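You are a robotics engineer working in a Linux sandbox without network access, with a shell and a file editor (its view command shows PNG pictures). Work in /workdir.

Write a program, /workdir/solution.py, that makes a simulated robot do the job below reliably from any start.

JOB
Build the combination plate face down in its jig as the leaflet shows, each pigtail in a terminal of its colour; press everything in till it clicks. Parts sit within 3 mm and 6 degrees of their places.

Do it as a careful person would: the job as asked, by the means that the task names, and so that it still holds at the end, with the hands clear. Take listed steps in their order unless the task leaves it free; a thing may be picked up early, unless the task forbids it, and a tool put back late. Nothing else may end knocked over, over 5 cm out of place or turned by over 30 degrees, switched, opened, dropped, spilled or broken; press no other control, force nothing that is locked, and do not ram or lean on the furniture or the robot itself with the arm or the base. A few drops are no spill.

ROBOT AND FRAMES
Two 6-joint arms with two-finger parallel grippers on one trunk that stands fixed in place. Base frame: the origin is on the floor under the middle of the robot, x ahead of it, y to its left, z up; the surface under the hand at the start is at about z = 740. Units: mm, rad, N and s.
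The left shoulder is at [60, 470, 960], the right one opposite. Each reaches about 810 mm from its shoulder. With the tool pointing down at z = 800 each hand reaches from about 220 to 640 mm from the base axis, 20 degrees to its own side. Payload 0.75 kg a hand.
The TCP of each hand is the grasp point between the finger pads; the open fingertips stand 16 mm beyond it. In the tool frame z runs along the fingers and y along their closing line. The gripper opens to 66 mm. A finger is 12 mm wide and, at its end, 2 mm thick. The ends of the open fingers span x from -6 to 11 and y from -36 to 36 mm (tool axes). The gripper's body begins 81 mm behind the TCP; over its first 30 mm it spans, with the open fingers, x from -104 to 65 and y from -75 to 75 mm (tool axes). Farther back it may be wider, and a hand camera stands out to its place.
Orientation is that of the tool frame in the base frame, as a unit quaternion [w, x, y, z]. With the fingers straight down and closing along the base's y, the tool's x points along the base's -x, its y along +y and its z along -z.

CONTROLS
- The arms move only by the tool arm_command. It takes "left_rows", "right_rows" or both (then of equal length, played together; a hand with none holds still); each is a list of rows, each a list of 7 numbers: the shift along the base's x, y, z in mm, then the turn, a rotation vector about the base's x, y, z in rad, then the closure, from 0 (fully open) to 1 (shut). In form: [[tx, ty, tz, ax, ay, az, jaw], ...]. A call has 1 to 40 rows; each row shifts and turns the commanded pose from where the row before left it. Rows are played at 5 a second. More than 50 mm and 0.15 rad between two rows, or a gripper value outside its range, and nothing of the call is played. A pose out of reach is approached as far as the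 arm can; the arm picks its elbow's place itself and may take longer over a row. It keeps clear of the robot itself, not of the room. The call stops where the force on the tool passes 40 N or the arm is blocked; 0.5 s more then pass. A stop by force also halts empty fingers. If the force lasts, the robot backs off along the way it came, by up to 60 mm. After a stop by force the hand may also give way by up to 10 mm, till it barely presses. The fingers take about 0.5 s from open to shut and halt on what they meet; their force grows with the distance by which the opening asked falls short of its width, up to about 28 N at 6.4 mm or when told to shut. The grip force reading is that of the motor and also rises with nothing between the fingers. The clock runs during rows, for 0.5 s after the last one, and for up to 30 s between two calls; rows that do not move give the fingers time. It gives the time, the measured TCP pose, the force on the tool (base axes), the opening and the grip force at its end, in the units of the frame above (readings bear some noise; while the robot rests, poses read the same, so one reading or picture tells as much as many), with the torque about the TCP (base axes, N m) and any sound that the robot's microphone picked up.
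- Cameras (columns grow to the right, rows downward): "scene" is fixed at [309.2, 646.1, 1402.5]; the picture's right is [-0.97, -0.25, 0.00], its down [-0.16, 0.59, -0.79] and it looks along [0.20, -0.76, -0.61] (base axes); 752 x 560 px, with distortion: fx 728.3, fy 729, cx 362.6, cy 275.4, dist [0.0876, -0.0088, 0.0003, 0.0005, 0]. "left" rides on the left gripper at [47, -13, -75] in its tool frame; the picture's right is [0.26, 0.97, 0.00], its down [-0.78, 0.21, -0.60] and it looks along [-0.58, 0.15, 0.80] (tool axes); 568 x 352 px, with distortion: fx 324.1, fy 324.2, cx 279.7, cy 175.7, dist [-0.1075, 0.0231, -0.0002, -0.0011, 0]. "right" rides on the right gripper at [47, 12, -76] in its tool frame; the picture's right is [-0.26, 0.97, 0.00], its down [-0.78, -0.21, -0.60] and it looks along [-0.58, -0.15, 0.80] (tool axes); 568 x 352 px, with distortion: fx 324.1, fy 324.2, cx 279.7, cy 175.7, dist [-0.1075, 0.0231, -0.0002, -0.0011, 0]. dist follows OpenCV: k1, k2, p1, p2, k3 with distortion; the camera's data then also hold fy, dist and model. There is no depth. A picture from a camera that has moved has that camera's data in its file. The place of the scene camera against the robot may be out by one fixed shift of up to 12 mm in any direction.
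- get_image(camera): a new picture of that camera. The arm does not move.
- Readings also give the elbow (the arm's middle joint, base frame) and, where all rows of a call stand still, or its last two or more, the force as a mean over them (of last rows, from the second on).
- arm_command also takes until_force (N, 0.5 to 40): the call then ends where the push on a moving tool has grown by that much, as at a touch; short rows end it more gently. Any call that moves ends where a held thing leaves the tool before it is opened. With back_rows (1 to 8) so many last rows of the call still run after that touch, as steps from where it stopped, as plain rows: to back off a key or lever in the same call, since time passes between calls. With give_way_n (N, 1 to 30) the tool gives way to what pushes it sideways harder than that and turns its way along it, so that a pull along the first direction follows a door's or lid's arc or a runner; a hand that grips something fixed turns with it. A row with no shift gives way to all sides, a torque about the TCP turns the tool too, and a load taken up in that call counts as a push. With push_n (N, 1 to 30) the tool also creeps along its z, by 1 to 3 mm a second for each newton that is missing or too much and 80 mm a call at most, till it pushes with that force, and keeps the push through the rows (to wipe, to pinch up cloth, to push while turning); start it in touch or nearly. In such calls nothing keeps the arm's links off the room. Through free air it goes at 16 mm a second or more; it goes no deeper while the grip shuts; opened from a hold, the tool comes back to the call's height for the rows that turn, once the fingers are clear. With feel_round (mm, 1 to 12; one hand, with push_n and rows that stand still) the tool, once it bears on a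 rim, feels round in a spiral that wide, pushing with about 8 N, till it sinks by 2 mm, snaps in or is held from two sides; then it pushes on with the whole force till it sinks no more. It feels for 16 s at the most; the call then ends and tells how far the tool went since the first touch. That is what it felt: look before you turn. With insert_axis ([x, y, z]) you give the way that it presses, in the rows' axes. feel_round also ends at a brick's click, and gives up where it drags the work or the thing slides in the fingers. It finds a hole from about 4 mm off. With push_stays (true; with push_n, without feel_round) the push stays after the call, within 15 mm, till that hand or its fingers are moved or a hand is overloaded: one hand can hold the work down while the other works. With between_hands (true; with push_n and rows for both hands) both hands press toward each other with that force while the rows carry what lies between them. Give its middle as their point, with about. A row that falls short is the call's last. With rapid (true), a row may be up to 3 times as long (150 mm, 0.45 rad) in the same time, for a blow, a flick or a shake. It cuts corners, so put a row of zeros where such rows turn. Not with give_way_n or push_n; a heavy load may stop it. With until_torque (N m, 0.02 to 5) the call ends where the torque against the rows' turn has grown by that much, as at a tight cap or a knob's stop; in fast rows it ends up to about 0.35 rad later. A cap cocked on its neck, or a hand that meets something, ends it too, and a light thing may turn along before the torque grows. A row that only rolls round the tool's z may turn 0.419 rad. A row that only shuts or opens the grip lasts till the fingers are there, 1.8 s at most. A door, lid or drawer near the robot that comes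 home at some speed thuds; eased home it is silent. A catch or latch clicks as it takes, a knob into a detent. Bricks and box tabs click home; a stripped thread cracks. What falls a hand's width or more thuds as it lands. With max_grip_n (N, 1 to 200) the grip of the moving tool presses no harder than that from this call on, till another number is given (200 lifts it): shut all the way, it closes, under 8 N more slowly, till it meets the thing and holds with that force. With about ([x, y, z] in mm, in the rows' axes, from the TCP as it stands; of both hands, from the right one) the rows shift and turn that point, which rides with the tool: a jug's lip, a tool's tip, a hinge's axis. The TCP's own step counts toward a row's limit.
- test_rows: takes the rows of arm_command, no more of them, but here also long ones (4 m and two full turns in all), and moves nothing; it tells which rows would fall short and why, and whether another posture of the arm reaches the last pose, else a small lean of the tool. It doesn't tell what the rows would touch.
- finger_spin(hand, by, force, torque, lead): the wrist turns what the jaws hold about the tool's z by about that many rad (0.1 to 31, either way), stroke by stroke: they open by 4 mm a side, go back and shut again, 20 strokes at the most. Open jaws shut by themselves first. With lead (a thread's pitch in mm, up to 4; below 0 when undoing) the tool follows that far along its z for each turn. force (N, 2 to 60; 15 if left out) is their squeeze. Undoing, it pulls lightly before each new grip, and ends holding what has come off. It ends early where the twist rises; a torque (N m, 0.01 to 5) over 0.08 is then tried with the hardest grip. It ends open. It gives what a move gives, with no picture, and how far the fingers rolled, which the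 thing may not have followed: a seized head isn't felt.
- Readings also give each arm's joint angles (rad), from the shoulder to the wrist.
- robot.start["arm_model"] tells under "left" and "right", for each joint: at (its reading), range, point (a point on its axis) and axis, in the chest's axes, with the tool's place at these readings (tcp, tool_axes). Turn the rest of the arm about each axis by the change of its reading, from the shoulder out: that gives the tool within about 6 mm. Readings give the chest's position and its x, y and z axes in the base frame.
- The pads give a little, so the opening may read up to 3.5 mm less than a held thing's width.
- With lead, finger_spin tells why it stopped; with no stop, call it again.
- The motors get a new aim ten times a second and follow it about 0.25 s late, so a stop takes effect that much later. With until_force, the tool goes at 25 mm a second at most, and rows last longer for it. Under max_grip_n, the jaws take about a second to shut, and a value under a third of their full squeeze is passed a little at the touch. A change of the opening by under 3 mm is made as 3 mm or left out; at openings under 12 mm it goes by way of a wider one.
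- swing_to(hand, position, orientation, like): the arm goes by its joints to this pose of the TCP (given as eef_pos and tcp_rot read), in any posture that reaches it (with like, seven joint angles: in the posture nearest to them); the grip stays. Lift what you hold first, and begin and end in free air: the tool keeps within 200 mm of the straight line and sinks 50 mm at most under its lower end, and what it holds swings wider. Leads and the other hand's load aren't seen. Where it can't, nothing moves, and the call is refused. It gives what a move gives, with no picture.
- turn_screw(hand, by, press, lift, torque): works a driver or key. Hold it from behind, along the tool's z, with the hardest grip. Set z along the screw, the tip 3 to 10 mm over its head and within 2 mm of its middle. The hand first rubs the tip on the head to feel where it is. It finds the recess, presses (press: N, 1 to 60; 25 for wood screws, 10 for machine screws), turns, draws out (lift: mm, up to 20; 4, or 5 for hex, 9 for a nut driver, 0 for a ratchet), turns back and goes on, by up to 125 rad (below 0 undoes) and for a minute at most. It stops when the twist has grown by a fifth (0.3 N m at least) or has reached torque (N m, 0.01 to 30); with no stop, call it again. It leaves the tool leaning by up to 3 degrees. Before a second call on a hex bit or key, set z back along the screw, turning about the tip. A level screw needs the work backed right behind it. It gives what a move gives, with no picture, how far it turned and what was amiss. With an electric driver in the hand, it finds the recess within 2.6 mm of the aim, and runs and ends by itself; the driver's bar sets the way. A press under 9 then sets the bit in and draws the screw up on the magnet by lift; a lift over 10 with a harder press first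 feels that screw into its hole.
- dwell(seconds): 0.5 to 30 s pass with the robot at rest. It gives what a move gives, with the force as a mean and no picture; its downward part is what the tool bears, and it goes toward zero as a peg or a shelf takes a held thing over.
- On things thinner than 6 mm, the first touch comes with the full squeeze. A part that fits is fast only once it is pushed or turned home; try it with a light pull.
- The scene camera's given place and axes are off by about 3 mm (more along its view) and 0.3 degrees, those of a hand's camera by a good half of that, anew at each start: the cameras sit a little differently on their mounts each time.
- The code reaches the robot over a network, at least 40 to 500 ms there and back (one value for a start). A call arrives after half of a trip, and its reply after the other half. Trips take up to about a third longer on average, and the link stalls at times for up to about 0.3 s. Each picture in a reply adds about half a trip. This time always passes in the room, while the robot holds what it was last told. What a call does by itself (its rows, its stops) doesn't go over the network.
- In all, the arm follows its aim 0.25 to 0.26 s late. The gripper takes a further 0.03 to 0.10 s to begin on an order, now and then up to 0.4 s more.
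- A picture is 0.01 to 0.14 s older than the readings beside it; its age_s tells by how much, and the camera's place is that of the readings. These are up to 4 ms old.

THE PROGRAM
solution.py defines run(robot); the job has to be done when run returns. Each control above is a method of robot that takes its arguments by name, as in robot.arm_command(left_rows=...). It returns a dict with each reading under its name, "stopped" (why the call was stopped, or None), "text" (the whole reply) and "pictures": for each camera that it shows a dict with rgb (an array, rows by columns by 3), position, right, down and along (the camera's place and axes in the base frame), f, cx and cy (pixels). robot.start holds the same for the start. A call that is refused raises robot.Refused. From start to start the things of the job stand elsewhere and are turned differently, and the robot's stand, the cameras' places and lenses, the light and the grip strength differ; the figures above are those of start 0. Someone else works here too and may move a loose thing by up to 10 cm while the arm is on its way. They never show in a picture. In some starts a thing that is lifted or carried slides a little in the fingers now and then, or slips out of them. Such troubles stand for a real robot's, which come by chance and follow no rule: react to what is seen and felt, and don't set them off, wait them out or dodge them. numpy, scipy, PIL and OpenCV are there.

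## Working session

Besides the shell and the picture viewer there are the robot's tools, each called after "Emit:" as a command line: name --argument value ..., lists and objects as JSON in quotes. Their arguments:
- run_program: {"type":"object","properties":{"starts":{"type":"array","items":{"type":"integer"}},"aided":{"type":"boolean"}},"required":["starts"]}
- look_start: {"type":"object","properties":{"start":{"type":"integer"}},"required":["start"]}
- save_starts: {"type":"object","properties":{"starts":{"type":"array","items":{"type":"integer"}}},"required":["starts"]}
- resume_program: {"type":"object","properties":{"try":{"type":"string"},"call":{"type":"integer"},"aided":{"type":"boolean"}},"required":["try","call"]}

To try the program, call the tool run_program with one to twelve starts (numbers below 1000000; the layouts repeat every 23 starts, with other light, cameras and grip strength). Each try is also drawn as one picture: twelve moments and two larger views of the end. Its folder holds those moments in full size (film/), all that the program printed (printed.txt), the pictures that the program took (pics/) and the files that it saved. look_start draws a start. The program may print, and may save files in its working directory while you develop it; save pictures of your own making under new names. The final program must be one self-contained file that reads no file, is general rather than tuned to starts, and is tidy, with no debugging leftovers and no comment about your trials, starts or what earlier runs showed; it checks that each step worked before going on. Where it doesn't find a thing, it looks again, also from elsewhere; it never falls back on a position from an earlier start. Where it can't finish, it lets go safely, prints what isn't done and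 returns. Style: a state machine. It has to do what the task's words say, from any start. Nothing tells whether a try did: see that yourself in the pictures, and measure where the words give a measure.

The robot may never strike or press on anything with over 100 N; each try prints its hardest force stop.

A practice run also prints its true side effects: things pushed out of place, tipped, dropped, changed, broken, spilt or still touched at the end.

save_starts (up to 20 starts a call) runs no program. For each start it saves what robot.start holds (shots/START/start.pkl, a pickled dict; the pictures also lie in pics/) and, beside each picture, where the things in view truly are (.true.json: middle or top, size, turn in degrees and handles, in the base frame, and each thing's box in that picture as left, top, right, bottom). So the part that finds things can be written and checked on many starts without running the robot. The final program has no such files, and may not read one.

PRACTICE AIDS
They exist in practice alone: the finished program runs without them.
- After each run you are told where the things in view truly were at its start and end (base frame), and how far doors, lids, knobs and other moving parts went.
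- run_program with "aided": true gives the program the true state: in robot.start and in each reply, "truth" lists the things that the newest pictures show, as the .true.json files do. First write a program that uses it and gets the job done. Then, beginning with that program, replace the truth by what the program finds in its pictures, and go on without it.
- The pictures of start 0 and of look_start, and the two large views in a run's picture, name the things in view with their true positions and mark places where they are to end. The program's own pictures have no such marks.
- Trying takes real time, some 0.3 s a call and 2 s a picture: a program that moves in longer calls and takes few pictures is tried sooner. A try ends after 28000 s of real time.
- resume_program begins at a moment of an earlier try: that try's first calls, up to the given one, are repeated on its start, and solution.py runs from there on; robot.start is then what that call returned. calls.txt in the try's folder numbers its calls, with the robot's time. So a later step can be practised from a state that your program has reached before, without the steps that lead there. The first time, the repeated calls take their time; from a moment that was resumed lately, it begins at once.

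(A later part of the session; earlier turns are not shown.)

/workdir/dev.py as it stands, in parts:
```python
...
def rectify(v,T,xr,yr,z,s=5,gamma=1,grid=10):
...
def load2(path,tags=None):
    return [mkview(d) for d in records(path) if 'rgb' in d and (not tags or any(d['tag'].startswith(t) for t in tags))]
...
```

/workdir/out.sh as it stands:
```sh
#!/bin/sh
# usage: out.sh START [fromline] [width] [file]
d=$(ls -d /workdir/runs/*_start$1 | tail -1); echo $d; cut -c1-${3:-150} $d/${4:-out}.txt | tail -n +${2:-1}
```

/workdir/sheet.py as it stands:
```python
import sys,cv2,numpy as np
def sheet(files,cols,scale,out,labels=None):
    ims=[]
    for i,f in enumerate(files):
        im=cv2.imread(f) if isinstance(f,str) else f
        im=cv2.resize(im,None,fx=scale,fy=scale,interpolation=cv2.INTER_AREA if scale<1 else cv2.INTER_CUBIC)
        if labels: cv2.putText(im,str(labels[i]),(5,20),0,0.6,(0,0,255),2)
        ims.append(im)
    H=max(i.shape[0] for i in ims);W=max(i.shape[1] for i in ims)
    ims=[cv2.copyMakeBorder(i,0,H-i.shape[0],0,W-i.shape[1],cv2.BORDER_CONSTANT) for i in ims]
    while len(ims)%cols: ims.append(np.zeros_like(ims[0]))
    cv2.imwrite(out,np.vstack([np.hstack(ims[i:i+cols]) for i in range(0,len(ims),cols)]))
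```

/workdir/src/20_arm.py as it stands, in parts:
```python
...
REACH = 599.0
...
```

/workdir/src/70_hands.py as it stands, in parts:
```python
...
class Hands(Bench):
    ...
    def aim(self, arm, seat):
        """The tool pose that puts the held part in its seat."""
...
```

```bash
cd /workdir; ./out.sh 0
```

```text
/workdir/runs/035_start0
0 right S1 [1.  0.5 0.9 0.8 0.5 0.4 1.2] z 0.7 rot 0.4 [ 0.98  0.98  0.91 -0.52  0.81  0.17]
0 right S2 [1.8 1.3 1.  0.7 1.  1.2 0.4] z -0.8 rot 0.7 
0 right S3 [1.1 2.3 1.3 0.5 0.7 1.4 0.3] z 2.2 rot 1.0 
1 right S1 [1.7 1.9 1.6 1.6 2.  1.4 0.5] z -1.6 rot 0.5 [ 0.89  1.    0.79 -0.12  0.98 -1.7 ]
1 right S2 [1.6 2.6 3.4 1.2 0.7 2.  2.1] z 0.3 rot 0.9 
1 right S3 [1.1 1.3 0.1 0.4 0.3 1.4 1.6] z 2.8 rot 1.2 
2 right S1 [0.9 0.2 0.6 1.1 1.3 1.7 0.7] z -0.8 rot 0.1 [ 0.86  0.92  0.99 -0.26  0.75 -0.35]
2 right S2 [1.6 0.7 0.9 1.5 1.1 0.4 0.5] z -2.6 rot 0.5 
2 right S3 [4.9 4.7 2.5 1.8 3.4 3.2 2.8] z 8.1 rot 1.7 
3 right S1 [0.7 1.5 1.2 2.1 0.9 0.5 0.4] z 1.9 rot 0.2 [ 0.81  1.04  0.69 -0.06  1.26 -0.79]
3 right S2 [0.6 1.5 2.8 2.5 0.7 1.7 1. ] z 3.0 rot 1.1 
3 right S3 [3.1 1.1 0.7 0.3 0.5 1.1 0.6] z 1.4 rot 0.8 
4 right S1 [1.3 0.8 1.5 0.9 0.9 0.8 0.3] z -0.2 rot 0.1 [ 0.79  0.78  1.32 -0.08  0.41  1.9 ]
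4 right S2 [0.9 1.5 1.8 1.  1.  2.  1.9] z -1.6 rot 0.2 
4 right S3 [0.8 0.9 0.5 0.2 1.1 1.9 0.6] z -1.1 rot 0.5 
5 left S1 [0.9 0.6 1.  1.4 0.6 1.1 0.5] z -0.7 rot 0.4 [ 0.89  1.01  0.8  -0.13  0.84 -0.11]
5 left S2 [1.9 0.6 1.9 1.3 0.6 1.3 2. ] z -0.4 rot 0.3 
5 left S3 [0.4 1.6 0.9 1.7 0.8 0.5 0.6] z 2.9 rot 0.7 
6 left S1 [1.4 0.6 0.4 0.6 0.5 1.1 0.7] z -0.6 rot 0.2 [0.7  0.91 1.01 0.37 0.81 0.5 ]
6 left S2 [0.7 1.4 1.7 2.6 3.4 3.2 1. ] z -0.2 rot 1.1 
6 left S3 [0.8 0.9 1.4 1.  0.7 1.  1. ] z 1.8 rot 1.1 
7 left S1 [0.5 0.2 0.4 0.8 0.5 1.3 0.7] z 0.2 rot 0.4 [ 0.95  0.78  1.29 -0.5   0.69  1.17]
7 left S2 [1.  0.5 1.3 1.7 0.9 1.1 1.7] z 3.9 rot 1.3 
7 left S3 [1.1 1.1 0.8 0.6 0.6 0.2 1.3] z 1.3 rot 0.8 
```

```bash
cd /workdir && grep ' S1 \[' runs/035_start0/all.txt | sed 's/\. / /g; s/\.\]/]/g' | cut -c6-140 | sed -n '1,16p;25,32p;41,48p'
```

```text
S1 [ -0.74  -0.73 -26.25] dq [ -2   3   3  -1 -10   0] dc [-6  4  6 -3 -9  5] lag [-0 -1 -5  3  1 -4]
S1 [ -0.06   0.5  -21.24] dq [ -0   1  14  -5 -12   7] dc [  0   2  10  -5 -11   7] lag [-1 -1 -1  3 -1 -4]
S1 [  0.23   0.86 -15.42] dq [ 0 10 -0 -2 -4  4] dc [ 0  7  0 -3 -6  5] lag [-1  1 -2  4  2 -5]
S1 [ -0.76   0.25 -12.95] dq [-0  7 -4 -5 -5  5] dc [  0   9 -15  -2  -5   4] lag [-1 -0 -3  1  1 -3]
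S1 [ -0.36  -0.33 -10.63] dq [ 1  2  5 -3 -9  3] dc [ 6  5 16 -4 -8  6] lag [-2 -3 -1  2 -0 -7]
S1 [ 0.37 -0.25 -6.57] dq [ -0   3   7  -0 -10   3] dc [ 0  4  5 -4 -9  6] lag [ -2  -5   0   6  -1 -10]
S1 [1.15 0.44 0.66] dq [ 1 12  0 -3 -4  6] dc [-1  6  2 -3 -7  4] lag [-1  1 -1  5  2 -8]
ht S1 [1  0.5 0.9 0.8 0.5 0.4 1.2] z 0.7 rot 0.4 [ 0.98  0.98  0.91 -0.52  0.81  0.17]
S1 [ -1.71  -0.36 -26.11] dq [  0   2   9   0 -12   2] dc [ -0   4   6  -0 -10   1] lag [-2 -0 -6  3  0 -2]
S1 [ -1.8   -0.48 -22.64] dq [-0  4  3 -0 -8  2] dc [ -0   4   6  -0 -10   1] lag [-2  0 -8  3  2 -1]
S1 [ -1.63  -0.25 -17.82] dq [ -0   4   9  -0 -12   1] dc [ -0   4   5  -0 -10   1] lag [-2  0 -5  3 -0 -1]
S1 [ -1.64  -0.07 -13.68] dq [ -0   3   7   0 -11   0] dc [-0  4  5 -0 -9  1] lag [-3 -1 -3  3 -2 -1]
S1 [ 1.95  0.5  -3.17] dq [  5   4  27  -5 -24   7] dc [  7   0  13  -5 -13   3] lag [  0   3  11  -1 -13   3]
S1 [-1.39 -0.21 -5.01] dq [ -2   7 -18  -5   6  -5] dc [ -7  12 -21   0  -3  -6] lag [ 0 -2  2 -6 -5 -1]
S1 [-0.22 -0.48 -1.59] dq [  2   1  10  -2 -11   4] dc [  6   1  24  -1 -13   7] lag [ 1 -2 -0 -7 -3  1]
ht S1 [1.7 1.9 1.6 1.6 2  1.4 0.5] z -1.6 rot 0.5 [ 0.89  1    0.79 -0.12  0.98 -1.7 ]
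S1 [ -0.61   0.36 -25.07] dq [-0  5  1 -0 -7 -1] dc [ 1  4  5 -0 -9  6] lag [-2  1 -5  1  5  1]
S1 [  0.07  -1.51 -22.32] dq [  3   3   4   1 -10  -1] dc [  6   2  10  -0 -12   1] lag [ -0   2 -11   2   7  -1]
S1 [  0.26  -1.19 -16.5 ] dq [ -0   6   7  -0 -10  -0] dc [ -0   3   8  -0 -11   0] lag [ -0   5 -12   2   8  -2]
S1 [  1.06  -1.76 -10.19] dq [  2   6   9  -0 -14   2] dc [ -0   3   7  -0 -10   0] lag [  1   8 -10   2   4  -0]
S1 [ 0.67  0.57 -3.36] dq [ -3   0  22   0 -20  -3] dc [ -8   1  12   0 -13  -7] lag [ 0  8  0  2 -3 -1]
S1 [-0.37 -0.4  -3.67] dq [-0 -0  0  0 -7  0] dc [ -0   8 -15  -0  -5  -0] lag [ 0 -1  3  2 -4 -1]
S1 [0.02 0.41 1.87] dq [ -1   1  16   0 -16  -2] dc [ -0   1  23  -0 -12   0] lag [-0 -1  8  2 -8 -3]
ht S1 [0.7 1.5 1.2 2.1 0.9 0.5 0.4] z 1.9 rot 0.2 [ 0.81  1.04  0.69 -0.06  1.26 -0.79]
S1 [ -0.86   0.11 -25.51] dq [ -1   2  13  -1 -14   1] dc [ 0  4  5 -1 -9  2] lag [-1 -2 -1  0 -2  1]
S1 [  0.47   0.35 -21.15] dq [ 3  5  4 -6 -5  6] dc [  6   2  10  -2 -11   3] lag [ 1  1 -6 -4  5  4]
S1 [  1.02  -0.05 -16.59] dq [  0   2  12  -2 -14   2] dc [-1  5  4 -1 -9  1] lag [ 3 -2  2 -6  0  5]
S1 [ -1.2   -0.75 -11.97] dq [-5 10 -3  6 -8 -6] dc [ -6   8 -13  -0  -6  -0] lag [-1  0  0  0 -2 -0]
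S1 [ 0.17  0.58 -8.66] dq [  3   1  12  -4 -17   7] dc [ 7  4 17 -2 -9  4] lag [ 0 -4  7 -2 -9  3]
S1 [ 0.84  0.78 -5.08] dq [  1   3   7  -2 -11   3] dc [ -1   4   6  -1 -10   1] lag [  2  -5   9  -3 -10   5]
S1 [-0.49  0.14 -0.67] dq [-3  7  1  1 -9 -2] dc [-7  5  4 -0 -9 -0] lag [  1  -3   6  -2 -10   3]
t S1 [0.9 0.6 1  1.4 0.6 1.1 0.5] z -0.7 rot 0.4 [ 0.89  1.01  0.8  -0.13  0.84 -0.11]
```

```bash
cd /workdir
cat > r1.py <<'EOF'
from dev import *
ims=[]
for n in (0,9,12):
    row=[]
    for v in load2('runs/034_start%d/log.pkl'%n,['upright']):
        row.append(rectify(v,v.d['P'],(-23,23),(-13,13),34,s=5,grid=10))
    ims.append(np.hstack(row))
cv2.imwrite('v/h.png',np.vstack(ims))
EOF
python3 r1.py
```

```text
(no output)
```

View /workdir/v/h.png

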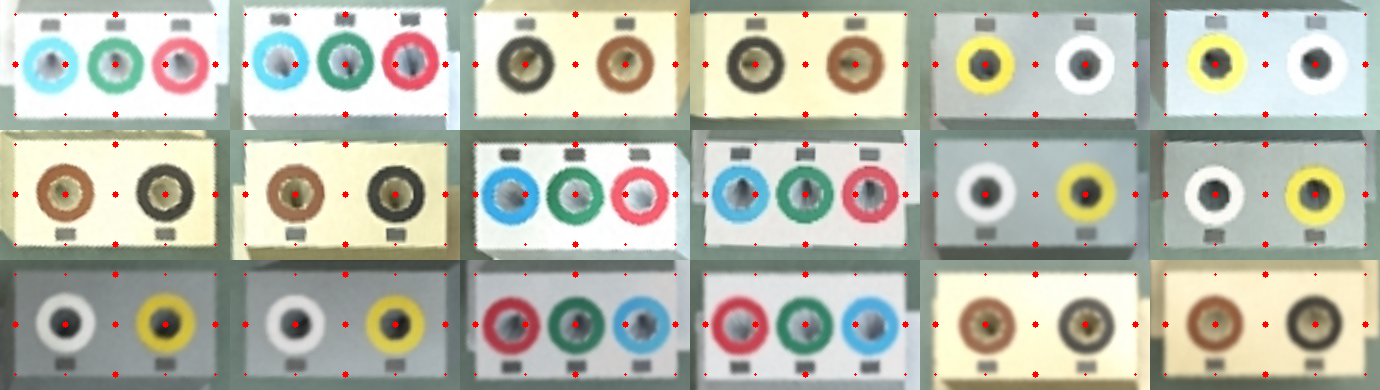

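```bash
cd /workdir && ls && wc -l src/*.py exp.py && cat build.sh && cat src/10_geometry.py src/20_arm.py
```

```text
N
__pycache__
a.py
an1.py
an10.py
an2.py
an3.py
an4.py
an5.py
an6.py
an7.py
an8.py
an9.py
base.py
build.sh
c1.py
cal.pkl
dev.py
dev2.py
e1.py
e10.py
e11.py
e12.py
e13.py
e2.py
e20.py
e21.py
e3.py
e4.py
e5.py
e6.py
e7.py
e8.py
e9.py
exp.py
feas.py
feas2.py
geo.py
h1.py
h2.py
h3.py
j1.py
j2.py
j3.py
j4.py
jig_items.pkl
jig_p.pkl
last.sh
lay.py
models_dev.py
out.sh
p1.py
p2.py
p3.py
pics
r1.py
runs
sheet.py
shots
solution.py
src
start0
t1.py
t2.py
t3.py
v
  192 src/10_geometry.py
  121 src/20_arm.py
  204 src/30_vision.py
   72 src/32_colours.py
  143 src/35_shapes.py
  261 src/40_motion.py
  152 src/50_plan.py
  137 src/55_find.py
  192 src/60_bench.py
  167 src/70_hands.py
  102 src/80_job.py
   40 exp.py
 1783 total
#!/bin/sh
# usage: build.sh [extra files]  -> solution.py
cd /workdir; cat src/*.py "$@" > solution.py; python3 -m py_compile solution.py
import itertools
import math

import cv2
import numpy as np
from scipy import ndimage
from scipy.spatial import ConvexHull
from scipy.spatial.transform import Rotation

# ---------------------------------------------------------------------------
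# Geometry. Poses are 4 x 4 matrices, lengths mm, angles rad.
# ---------------------------------------------------------------------------

DEG = math.pi / 180
UP = np.array([0.0, 0.0, 1.0])
DOWN = np.diag([-1.0, 1.0, -1.0])
TABLE_Z = 740.0


def unit(v):
    v = np.asarray(v, float)
    return v / np.linalg.norm(v, axis=-1, keepdims=True)


def wrap(angle):
    return (angle + math.pi) % (2 * math.pi) - math.pi


def rot(vector):
    return cv2.Rodrigues(np.asarray(vector, float))[0]


def rot_x(a):
    c, s = math.cos(a), math.sin(a)
    return np.array([[1, 0, 0], [0, c, -s], [0, s, c]])


def rot_y(a):
    c, s = math.cos(a), math.sin(a)
    return np.array([[c, 0, s], [0, 1, 0], [-s, 0, c]])


def rot_z(a):
    c, s = math.cos(a), math.sin(a)
    return np.array([[c, -s, 0], [s, c, 0], [0, 0, 1]])


def rotvec(matrix):
    return Rotation.from_matrix(matrix).as_rotvec()


def pose(position=(0, 0, 0), rotation=None):
    T = np.eye(4)
    T[:3, 3] = position
    if rotation is not None:
        T[:3, :3] = rotation
    return T


def inverse(T):
    return pose(-T[:3, :3].T @ T[:3, 3], T[:3, :3].T)


def apply(T, points):
    return np.asarray(points, float) @ T[:3, :3].T + T[:3, 3]


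def shifted(T, shift):
    return pose(T[:3, 3] + shift, T[:3, :3])


def nudged(T, twist):
    """T shifted by twist[:3] and turned about its own origin by twist[3:]."""
    return pose(T[:3, 3] + twist[:3], rot(twist[3:]) @ T[:3, :3])


def difference(A, B):
    """The twist for which nudged(B, twist) is A."""
    return np.r_[A[:3, 3] - B[:3, 3], rotvec(A[:3, :3] @ B[:3, :3].T)]


def heading(vector):
    return math.atan2(vector[1], vector[0])


def tilt_of(T):
    return math.acos(np.clip(T[2, 2], -1, 1))


def box(x0, x1, y0, y1, z0, z1):
    return np.array(list(itertools.product((x0, x1), (y0, y1), (z0, z1))), float)


def mirrored(solids, *axes):
    """The solids with their mirror images across the given axes."""
    for axis in axes:
        flip = np.where(np.arange(3) == axis, -1, 1)
        solids = solids + [s * flip for s in solids]
    return solids


def circle(centre, radius, count=20):
    a = np.linspace(0, 2 * math.pi, count + 1)
    return np.asarray(centre, float) + radius * np.c_[np.cos(a), np.sin(a), 0 * a]


class Shape:
    """A rigid thing: convex solids, plus lines drawn on them.

    It holds sample points along every edge that a camera could see.
    """

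    def __init__(self, solids, lines=(), spacing=2.0):
        self.solids = self.bulk = [np.asarray(s, float) for s in solids]
        self.corners = np.vstack(self.solids)
        hulls = [ConvexHull(s) for s in self.solids]
        faces = [np.unique(h.equations.round(6), axis=0) for h in hulls]
        most = max(len(f) for f in faces)
        self.planes = np.array([np.vstack([f] + [f[:1]] * (most - len(f))) for f in faces])
        points, tangents = self._sample([e for h in hulls for e in self._creases(h)], spacing)
        real = self._is_crease(points, tangents)
        points, tangents = points[real], tangents[real]
        if len(lines):
            drawn = self._sample([e for line in lines for e in zip(line[:-1], line[1:])], spacing)
            points, tangents = np.vstack([points, drawn[0]]), np.vstack([tangents, drawn[1]])
        self.points, self.tangents = points, tangents

    @staticmethod
    def _creases(hull):
        for i, neighbours in enumerate(hull.neighbors):
            for k, j in enumerate(neighbours):
                if j > i and hull.equations[i, :3] @ hull.equations[j, :3] < 0.95:
                    yield hull.points[np.delete(hull.simplices[i], k)]

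    @staticmethod
    def _sample(segments, spacing):
        points, tangents = [], []
        for a, b in segments:
            count = max(1, round(np.linalg.norm(b - a) / spacing))
            points.append(a + np.outer((np.arange(count) + 0.5) / count, b - a))
            tangents.append(np.tile(unit(b - a), (count, 1)))
        return np.vstack(points), np.vstack(tangents)

    def _is_crease(self, points, tangents):
        u = unit(np.cross(tangents, [0.31, 0.52, 0.79]))
        v = np.cross(tangents, u)
        filled = sum(self.clearance(points + 0.2 * (math.cos(a) * u + math.sin(a) * v)) < 0
                     for a in np.arange(16) * math.pi / 8)
        return (filled != 8) & (filled != 16)

    def outline(self, eye):
        """Points and tangents of the edges that may show from this eye."""
        return self.points, self.tangents

    def clearance(self, points):
        """Roughly how far each point lies outside the shape."""
        height = np.einsum('sfk,nk->nsf', self.planes[..., :3], points) + self.planes[..., 3]
        return height.max(2).min(1)

    def hides(self, eye, points):
        """Whether the shape stands between the eye and each point."""
        rays = points - eye
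        rays *= 1 - 0.4 / np.linalg.norm(rays, axis=1, keepdims=True)
        slope = np.einsum('sfk,nk->nsf', self.planes[..., :3], rays)
        height = self.planes[..., :3] @ eye + self.planes[..., 3] + 0.03
        crossing = -height / np.where(np.abs(slope) < 1e-9, 1e-9, slope)
        enter = np.where(slope < 0, crossing, 0).max(2)
        leave = np.where(slope >= 0, crossing, 1).min(2)
        return (np.maximum(enter, 0) < np.minimum(leave, 1)).any(1)


class Rod(Shape):
    """A round rod along z, in sections (from, to, radius). Its outline depends on the eye."""

    def __init__(self, sections):
        super().__init__([np.vstack([circle((0, 0, z), 0.5 * r, 6)[:-1] for z in (z0 + 0.5, z1 - 0.5)])
                          for z0, z1, r in sections])
        self.sections = sections
        self.bulk = [np.vstack([circle((0, 0, z), r, 8)[:-1] for z in (z0, z1)]) for z0, z1, r in sections]
        self.corners = np.vstack(self.bulk)

    def outline(self, eye):
        toward = unit([eye[0], eye[1], 0])
        across = np.cross(UP, toward)
        sides = [(z0 * UP + k * r * across, z1 * UP + k * r * across) for z0, z1, r in self.sections for k in (-1, 1)]
        ends = []
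        for z0, z1, r in self.sections:
            for z, outward in ((z0, -1), (z1, 1)):
                if not any(a <= z + outward * 0.1 <= b and wider > r for a, b, wider in self.sections):
                    rim = z * UP - 0.8 * r * toward * np.sign((eye[2] - z) * outward)
                    ends.append((rim - 0.6 * r * across, rim + 0.6 * r * across))
        return [np.vstack(pair) for pair in zip(self._sample(sides, 1.5), self._sample(ends, 0.3))]


# ---------------------------------------------------------------------------
# The arms' kinematics and the hand's shape.
# ---------------------------------------------------------------------------

UPPER_ARM = np.array([59.55, 0.0, 300.0])
FOREARM = 300.0
HAND = 199.72
REACH = 599.0
JOINT_MIN = np.array([-1.2, -1.7, 0.2, -2.6, 0.2, -2.95])
JOINT_MAX = np.array([2.6, 1.15, 2.9, 2.6, 2.1, 2.95])
WRIST_TO_TOOL = rot_y(math.pi / 2)
FULL_OPENING = 66.0


class Chain:
    """Kinematics of one six-joint arm; the left one mirrors the right."""

    def __init__(self, side):
        self.sign = 1.0 if side == 'right' else -1.0
        self.shoulder = np.array([60.0, -470.0 * self.sign, 960.0])

    def links(self, q):
        """The tool's pose, the six joint axes and a point on each."""
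        g = self.sign
        upper = rot_z(g * q[0]) @ rot_y(q[1])
        lower = upper @ rot_y(q[2] - math.pi / 2)
        hand = lower @ rot_x(g * q[3]) @ rot_y(q[4])
        elbow = self.shoulder + upper @ UPPER_ARM
        wrist = elbow + lower[:, 0] * FOREARM
        tool = pose(wrist + hand[:, 0] * HAND, hand @ rot_x(g * q[5]) @ WRIST_TO_TOOL)
        axes = np.array([g * UP, upper[:, 1], upper[:, 1], g * lower[:, 0], hand[:, 1], g * hand[:, 0]])
        return tool, axes, np.array([self.shoulder, self.shoulder, elbow, wrist, wrist, wrist])

    def tool(self, q):
        return self.links(q)[0]

    def jacobian(self, q, point=None):
        """Twist of the hand, taken at a point, per unit of each joint."""
        tool, axes, points = self.links(q)
        point = tool[:3, 3] if point is None else point
        return np.vstack([np.cross(axes, point - points).T, axes.T])

    def joints(self, T):
        """Joint angles for one tool pose or a stack of them, and the wrist's distance from the shoulder."""
        wrist = T[..., :3, 3] - T[..., :3, 2] * HAND - self.shoulder
        upper, bend = np.linalg.norm(UPPER_ARM), math.atan2(UPPER_ARM[0], UPPER_ARM[2])
        distance = np.linalg.norm(wrist, axis=-1)
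        d = np.clip(distance, 50.0, upper + FOREARM - 0.01)
        waist = np.arctan2(wrist[..., 1], wrist[..., 0])
        shoulder = (np.arccos(wrist[..., 2] / distance) - bend
                    - np.arccos((upper ** 2 + d * d - FOREARM ** 2) / (2 * upper * d)))
        elbow = math.pi + bend - np.arccos((upper ** 2 + FOREARM ** 2 - d * d) / (2 * upper * FOREARM))
        lower = Rotation.from_euler('ZY', np.stack([waist, shoulder + elbow - math.pi / 2], -1).reshape(-1, 2))
        M = lower.inv().as_matrix().reshape(T[..., :3, :3].shape) @ T[..., :3, :3] @ WRIST_TO_TOOL.T
        twist, roll = np.arctan2(M[..., 1, 0], -M[..., 2, 0]), np.arctan2(M[..., 0, 1], M[..., 0, 2])
        pitch = np.arccos(np.clip(M[..., 0, 0], -1, 1))
        g = self.sign
        return np.stack([g * waist, shoulder, elbow, g * twist, pitch, g * roll], -1), distance

    def weight_torques(self, q):
        """About what torque, in N m, the arm's own weight puts on each joint."""
        tool, axes, points = self.links(q)
        masses = ((0.8, (points[1] + points[2]) / 2, 2), (0.7, (points[2] + points[3]) / 2, 3),
                  (0.9, apply(tool, [0, 0, -120]), 6))
        return sum(kg * 9.81e-3 * (np.cross(centre - points, -UP) * axes).sum(1) * (np.arange(6) < carriers)
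                   for kg, centre, carriers in masses)


def finger(opening):
    """The two fingers in the tool frame, as convex solids."""
    taper = [box(-2.3 - 0.215 * d, 7.3 + 0.228 * d, 0, 1.2 + 0.4 * d, 16 - d, 16 - d) for d in range(0, 81, 10)]
    knuckle = [(21, -41), (26, -46), (29.5, -50.7), (31, -54.8), (30, -58.5), (25, -63), (18, -67), (10, -50)]
    parts = [np.vstack(pair) for pair in zip(taper[:-1], taper[1:])]
    parts += [prism(knuckle, y, y + 9) for y in (0, 9, 18)]
    return mirrored([p + [0, opening / 2, 0] for p in parts], 1)


def surface(solids, spacing):
    """Points spread over the faces of convex solids."""
    points = []
    for solid in solids:
        for a, b, c in solid[ConvexHull(solid).simplices]:
            n = math.ceil(2 * max(np.linalg.norm([b - a, c - a, c - b], axis=1)) / spacing)
            points += [a + (b - a) * i / n + (c - a) * j / n for i in range(n + 1) for j in range(n + 1 - i)]
    points = np.array(points)
    kept = np.unique(np.round(points / spacing), axis=0, return_index=True)[1]
    return np.unique(np.vstack([points[kept]] + list(solids)), axis=0)


def prism(outline, y0, y1):
    """A solid with this outline in x and z."""
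    return np.array([(x, y, z) for x, z in outline for y in (y0, y1)], float)


def finger_slice(near, far):
    """The room that one finger takes between two distances from its tip."""
    return np.vstack([box(-np.clip(2.3 + 0.37 * d, 4.5, 27), max(10.5, 7.3 + 0.228 * d), 0, min(2 + 0.44 * d, 27),
                          16 - d, 16 - d) for d in (near, far)])


TIP = np.array([3.0, 0.0, 16.0])
TIP_HALF_WIDTH = 7.5
FINGERTIP = [finger_slice(0, 14), finger_slice(14, 30)]
FINGER_BACK = [finger_slice(30, 56),
               prism([(-24, -40), (21, -40), (30, -53), (30, -58), (18, -75), (-18, -75), (-27, -55)], 0, 27)]
HAND_BODY = [box(-18, 18, -74, 74, -100, -75), box(-40, 34, -36, 36, -235, -95),
             prism([(-104, -93), (-62, -112), (-40, -112), (-40, -134), (-75, -140), (-113, -117)], -22, 22),
             prism([(30, -84), (52, -70), (64, -82), (53, -94), (30, -94)], -24, 24)]
HAND_POINTS = [surface(FINGERTIP, 3), surface(FINGER_BACK, 6), surface(HAND_BODY, 8)]


def hand_solids(opening):
    return HAND_BODY + mirrored([solid + [0, opening / 2, 0] for solid in FINGERTIP + FINGER_BACK], 1)


def hand_points(opening):
    """Points on the fingertips, and on the rest of a hand with this opening."""
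    tips, backs = (np.vstack(mirrored([points + [0, opening / 2, 0]], 1)) for points in HAND_POINTS[:2])
    return tips, np.vstack([backs, HAND_POINTS[2]])
```

```bash
cd /workdir && cat src/30_vision.py src/32_colours.py
```

```text
# ---------------------------------------------------------------------------
# Pictures, and fitting a shape's edges to them.
# ---------------------------------------------------------------------------

OPPONENT = np.array([[0.33, 0.34, 0.33], [0.9, -0.9, 0.0], [0.35, 0.35, -0.7]], np.float32)


def sample(image, uv):
    """The image, interpolated at an array of pixel positions."""
    uv = np.asarray(uv, np.float32)
    flat = uv.reshape(-1, 2)
    flat = np.vstack([flat, np.zeros((-len(flat) % 256, 2), np.float32)]).reshape(-1, 256, 2)
    values = cv2.remap(image, flat, None, cv2.INTER_LINEAR, borderMode=cv2.BORDER_REPLICATE)
    values = values.reshape((-1,) + image.shape[2:])[:uv.size // 2]
    return values.reshape(uv.shape[:-1] + image.shape[2:])


class View:
    """One picture, with its camera's lens and pose."""

    def __init__(self, picture):
        self.rgb = np.asarray(picture['rgb'], np.float32)
        self.focal = np.array([picture['f'], picture.get('fy', picture['f'])])
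        self.centre = np.array([picture['cx'], picture['cy']])
        self.dist = np.array(picture.get('dist', [0] * 5), float)
        axes = np.array([picture['right'], picture['down'], picture['along']], float).T
        self.T = pose(picture['position'], Rotation.from_matrix(axes).as_matrix())
        self.size = np.array(self.rgb.shape[1::-1])
        self.free = np.zeros(self.rgb.shape[:2], np.uint8)
        self.free[3:-3, 3:-3] = 1
        level = np.percentile(self.rgb[::4, ::4, 1], 70)
        self.soft = cv2.GaussianBlur(self.rgb, (0, 0), 1.0)
        smooth = cv2.GaussianBlur(self.rgb, (0, 0), 0.7) @ OPPONENT.T * (150 / max(level, 30))
        self.dx = cv2.Sobel(smooth, cv2.CV_32F, 1, 0, scale=0.125)
        self.dy = cv2.Sobel(smooth, cv2.CV_32F, 0, 1, scale=0.125)

    def pixels(self, local):
        """Pixel positions of points given in the camera's frame."""
        xy = local[..., :2] / np.maximum(local[..., 2:], 1.0)
        xy = np.clip(xy, -3, 3)
        k1, k2, p1, p2, k3 = self.dist
        x, y = xy[..., 0], xy[..., 1]
        r2 = np.minimum(x * x + y * y, 2.0)
        radial = 1 + r2 * (k1 + r2 * (k2 + r2 * k3))
        bent = np.stack([x * radial + 2 * p1 * x * y + p2 * (r2 + 2 * x * x),
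                         y * radial + 2 * p2 * x * y + p1 * (r2 + 2 * y * y)], -1)
        return bent * self.focal + self.centre

    def project(self, points):
        return self.pixels(apply(inverse(self.T), points))

    def rays(self, uv):
        K = np.array([[self.focal[0], 0, self.centre[0]], [0, self.focal[1], self.centre[1]], [0, 0, 1]])
        xy = cv2.undistortPoints(np.asarray(uv, float).reshape(-1, 1, 2), K, self.dist).reshape(-1, 2)
        return unit(np.c_[xy, np.ones(len(xy))]) @ self.T[:3, :3].T

    def on_level(self, uv, z):
        rays = self.rays(uv)
        return self.T[:3, 3] + rays * ((z - self.T[2, 3]) / np.minimum(rays[:, 2:], -1e-3))

    def is_free(self, uv):
        ij = np.clip(np.rint(uv), 0, self.size - 1).astype(int)
        return self.free[ij[..., 1], ij[..., 0]] > 0

    def silhouette(self, solids, T):
        mask = np.zeros_like(self.free)
        to_camera = inverse(self.T) @ T
        for solid in solids:
            local = apply(to_camera, solid)
            if local[:, 2].min() > 5:
                outline = cv2.convexHull(np.rint(self.pixels(local) * 8).astype(np.int32))
                cv2.fillConvexPoly(mask, outline, 1, shift=3)
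        return mask

    def cover(self, solids, T, margin=3):
        """Leave out the pixels behind these solids."""
        kernel = np.ones((2 * margin + 1,) * 2, np.uint8)
        self.free[cv2.dilate(self.silhouette(solids, T), kernel) > 0] = 0

    def contrast(self, uv, normals):
        """Strength of an edge across the given normals, per pixel."""
        across = sample(self.dx, uv) * normals[..., :1] + sample(self.dy, uv) * normals[..., 1:]
        return np.linalg.norm(across, axis=-1) * self.is_free(uv)


class Edges:
    """The edge points of a shape that one view can see."""

    def __init__(self, view, shape, T, others=()):
        self.view = view
        eye = view.T[:3, 3]
        points, tangents = shape.outline(apply(inverse(T), eye))
        world = apply(T, points)
        seen = view.is_free(view.project(world)) & (apply(inverse(view.T), world)[:, 2] > 20)
        for other, place in [(shape, T)] + list(others):
            into = inverse(place)
            seen[seen] = ~other.hides(apply(into, eye), apply(into, world[seen]))
        self.points, self.tangents = points[seen], tangents[seen]

    def __len__(self):
        return len(self.points)

    def project(self, T):
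        """Pixel positions, normals, and how many pixels of edge each point stands for."""
        local = inverse(self.view.T) @ T
        uv = self.view.pixels(apply(local, self.points))
        along = self.view.pixels(apply(local, self.points + self.tangents)) - uv
        length = np.linalg.norm(along, axis=1) + 1e-9
        return uv, along[:, ::-1] * [1, -1] / length[:, None], np.minimum(length / 2, 1.0)

    def best_shift(self, T, reach):
        """The shift of the picture, within reach pixels, that puts the most contrast on the edges, and its merit."""
        uv, normals, weight = self.project(T)
        every = slice(None, None, max(1, len(uv) // 250))
        uv, normals, weight = uv[every], normals[every], weight[every]
        steps = np.arange(-reach, reach + 0.1, 1.0 if reach < 10 else 1.5)
        shifts = np.stack(np.meshgrid(steps, steps), -1).reshape(-1, 2)
        contrast = self.view.contrast(uv + shifts[:, None], normals[None])
        merit = (contrast / (contrast + 6)) @ weight / weight.sum() * (1 - 0.08 * (shifts ** 2).sum(1) / reach ** 2)
        return shifts[np.argmax(merit)], merit.max()

    def match(self, T, reach):
        """For each point: offset to the nearest strong edge along its normal, and a weight."""
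        uv, normals, weight = self.project(T)
        steps = np.arange(-reach - 0.5, reach + 0.6, 0.5)
        probes = uv[:, None] + steps[:, None] * normals[:, None]
        side = normals[:, None, ::-1] * [1, -1]
        contrast = sum(self.view.contrast(probes + k * side, normals[:, None]) for k in (-1, 0, 1)) / 3
        left, mid, right = contrast[:, :-2], contrast[:, 1:-1], contrast[:, 2:]
        peak = (mid >= left) & (mid > right) & (np.minimum(left, right) > 0)
        strength = np.where(peak, mid ** 2 / (mid ** 2 + 25), 0)
        best = np.argmax(strength * np.exp(-(steps[1:-1] / reach) ** 2), 1)
        left, mid, right, strength = (a[np.arange(len(uv)), best] for a in (left, mid, right, strength))
        fine = np.clip(0.25 * (right - left) / np.maximum(2 * mid - left - right, 1e-6), -0.25, 0.25)
        return steps[1:-1][best] + fine, strength, weight, normals

    def slopes(self, T, normals):
        """Pixels moved along the normals per unit of each component of a twist of T."""
        into = inverse(self.view.T)
        arms = self.points @ T[:3, :3].T
        local = apply(into, arms + T[:3, 3])
        uv = self.view.pixels(local)
        moved = [((self.view.pixels(local + 0.1 * axis) - uv) * normals).sum(1) * 10 for axis in into[:3, :3].T]
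        linear = np.stack(moved, 1)
        return np.hstack([linear, np.cross(arms, linear)])


class Fit:
    """A pose found in pictures: its information matrix and the share of edges that agree."""

    def __init__(self, T, information, support, count):
        self.T, self.information, self.support, self.count = T, information, support, count


def spread(shift, turn, height=None, yaw=None):
    """Information matrix of a pose that is known to about so many mm and degrees."""
    sigma = [shift, shift, height or shift, turn * DEG, turn * DEG, (yaw or turn) * DEG]
    return np.diag(1 / np.square(sigma))


def fit_shape(views, shape, guess, prior, others=(), reaches=(5, 3.5, 2.5, 2, 1.5, 1.5)):
    """Refine the pose of a shape by its edges, starting from guess and held near it by prior."""
    T = guess
    information, support, count = np.zeros((6, 6)), 0.0, 0.0
    for step, reach in enumerate(reaches):
        if step % 2 == 0:
            seen = [e for e in (Edges(v, shape, T, others) for v in views) if len(e) >= 5]
        if not seen:
            return Fit(T, np.zeros((6, 6)), 0.0, 0.0)
        matches = [e.match(T, reach) for e in seen]
        J = np.vstack([e.slopes(T, m[3]) for e, m in zip(seen, matches)])
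        offset, strength, weight = (np.concatenate([m[k] for m in matches]) for k in range(3))
        twist = np.zeros(6)
        for scale in (reach, reach / 2, reach / 3):
            miss = offset - J @ twist
            trust = strength * weight / (1 + (miss / scale) ** 2) ** 2
            information = J.T @ (J * trust[:, None])
            twist = np.linalg.solve(information + prior, J.T @ (trust * offset) - prior @ difference(T, guess))
        T = nudged(T, twist)
        count = weight.sum()
        support = (strength * weight * (np.abs(offset - J @ twist) < 1.0)).sum() / count
    return Fit(T, information, support, count)


def search_shape(views, shape, guesses, prior, reach, others=(), kept=5):
    """Fits of a shape, best first, from rough guesses that may be out by reach mm."""
    ranked = []
    for T in guesses:
        H, g, score = prior.copy(), np.zeros(6), 0.0
        for view in views:
            edges = Edges(view, shape, T, others)
            if len(edges) >= 10:
                shift, merit = edges.best_shift(T, reach * view.focal[0] / np.linalg.norm(view.T[:3, 3] - T[:3, 3]))
                normals = edges.project(T)[1]
                J = edges.slopes(T, normals)[:, :3]
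                H[:3, :3] += J.T @ J / 50
                g[:3] += J.T @ (normals @ shift) / 50
                score += merit
        ranked.append((score, nudged(T, np.linalg.solve(H, g))))
    ranked.sort(key=lambda entry: -entry[0])
    fits = [fit_shape(views, shape, T, prior, others, (8, 6, 4, 3, 2, 2, 1.5, 1.5)) for _, T in ranked[:kept]]
    return sorted(fits, key=lambda fit: -fit.support)


# ---------------------------------------------------------------------------
# Colours, and maps of the table made from them.
# ---------------------------------------------------------------------------

CELL = 2
MAP_ORIGIN = np.array([100, -700])
MAP_SIZE = (860, 1400)
GRID = np.moveaxis(np.mgrid[:MAP_SIZE[0]:CELL, :MAP_SIZE[1]:CELL], 0, -1) + MAP_ORIGIN
WORK_AREA = (np.abs(GRID[..., 0] - 470) < 260) & (np.abs(GRID[..., 1]) < 500)
TABLE, WOOD, DARK, PALE = range(4)


def tones(rgb):
    """Brightness, redness and blueness, as logarithms."""
    r, g, b = np.moveaxis(np.log(np.asarray(rgb) + 4), -1, 0)
    return np.stack([g, r - g, b - g], -1)


def from_above(view, image, z, region=np.s_[:, :]):
    """An image of this view laid on the map at a level, and where the view sees that level."""
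    cells = GRID[region]
    local = apply(inverse(view.T), np.concatenate([cells, np.full(cells.shape[:2] + (1,), z)], -1))
    uv = view.pixels(local)
    return sample(image, uv), view.is_free(uv) & (local[..., 2] > 0.5 * np.linalg.norm(local, axis=-1))


def table_tone(view):
    """The tone of the table in this view: that of its commonest greenish hue."""
    values, seen = from_above(view, tones(view.soft), TABLE_Z)
    values = values[seen & WORK_AREA & (values[..., 1] < 0) & (values[..., 0] > 3.6)]
    if len(values) < 100:
        return np.array([5.0, -0.15, -0.07])
    centre = np.median(values, 0)
    for _ in range(5):
        near = np.linalg.norm(values[:, 1:] - centre[1:], axis=1)
        centre = np.median(values[near <= np.percentile(near, 40)], 0)
    return centre


def surfaces(view):
    """For each pixel, how much it looks like the table, wood, something dark or something pale."""
    light, red, blue = np.moveaxis(tones(view.soft) - table_tone(view), -1, 0)
    dark = light < -0.85
    wood = (red > 0.25) & (red - blue > 0.55) & (red < 1.2) & (light > -1.6)
    table = (np.hypot(red, blue) < 0.09) & ~dark & (light < 0.45)
    return np.stack([table, wood, dark & ~wood, ~(table | wood | dark)], -1).astype(np.float32)


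def disc(radius):
    return cv2.getStructuringElement(cv2.MORPH_ELLIPSE, (2 * round(radius) + 1,) * 2)


def rectangles(layers, yaw):
    """A kernel on the map's grid from nested rectangles (half width, half length, weight), outermost first."""
    radius = math.ceil(math.hypot(*layers[0][:2]) / CELL)
    offsets = np.moveaxis(np.mgrid[-radius:radius + 1, -radius:radius + 1], 0, -1) * CELL @ rot_z(yaw)[:2, :2]
    ring = sum((np.abs(offsets) <= layer[:2]).all(-1).astype(int) for layer in layers)
    return sum((ring == k + 1) * layer[2] / (ring == k + 1).sum() for k, layer in enumerate(layers)).astype(np.float32)


def best_places(evidence, layers, yaws, count, apart=40):
    """Where nested rectangles match a map best: (score, pose on the table), best first."""
    scores = np.array([cv2.filter2D(evidence, -1, rectangles(layers, yaw), borderType=cv2.BORDER_CONSTANT)
                       for yaw in yaws])
    best, places = np.where(WORK_AREA, scores.max(0), -np.inf), []
    for _ in range(count):
        i, j = np.unravel_index(np.argmax(best), best.shape)
        places.append((best[i, j], pose([*GRID[i, j], TABLE_Z], rot_z(yaws[np.argmax(scores[:, i, j])]))))
        best[np.linalg.norm(GRID - GRID[i, j], axis=-1) < apart] = -np.inf
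    return places
```

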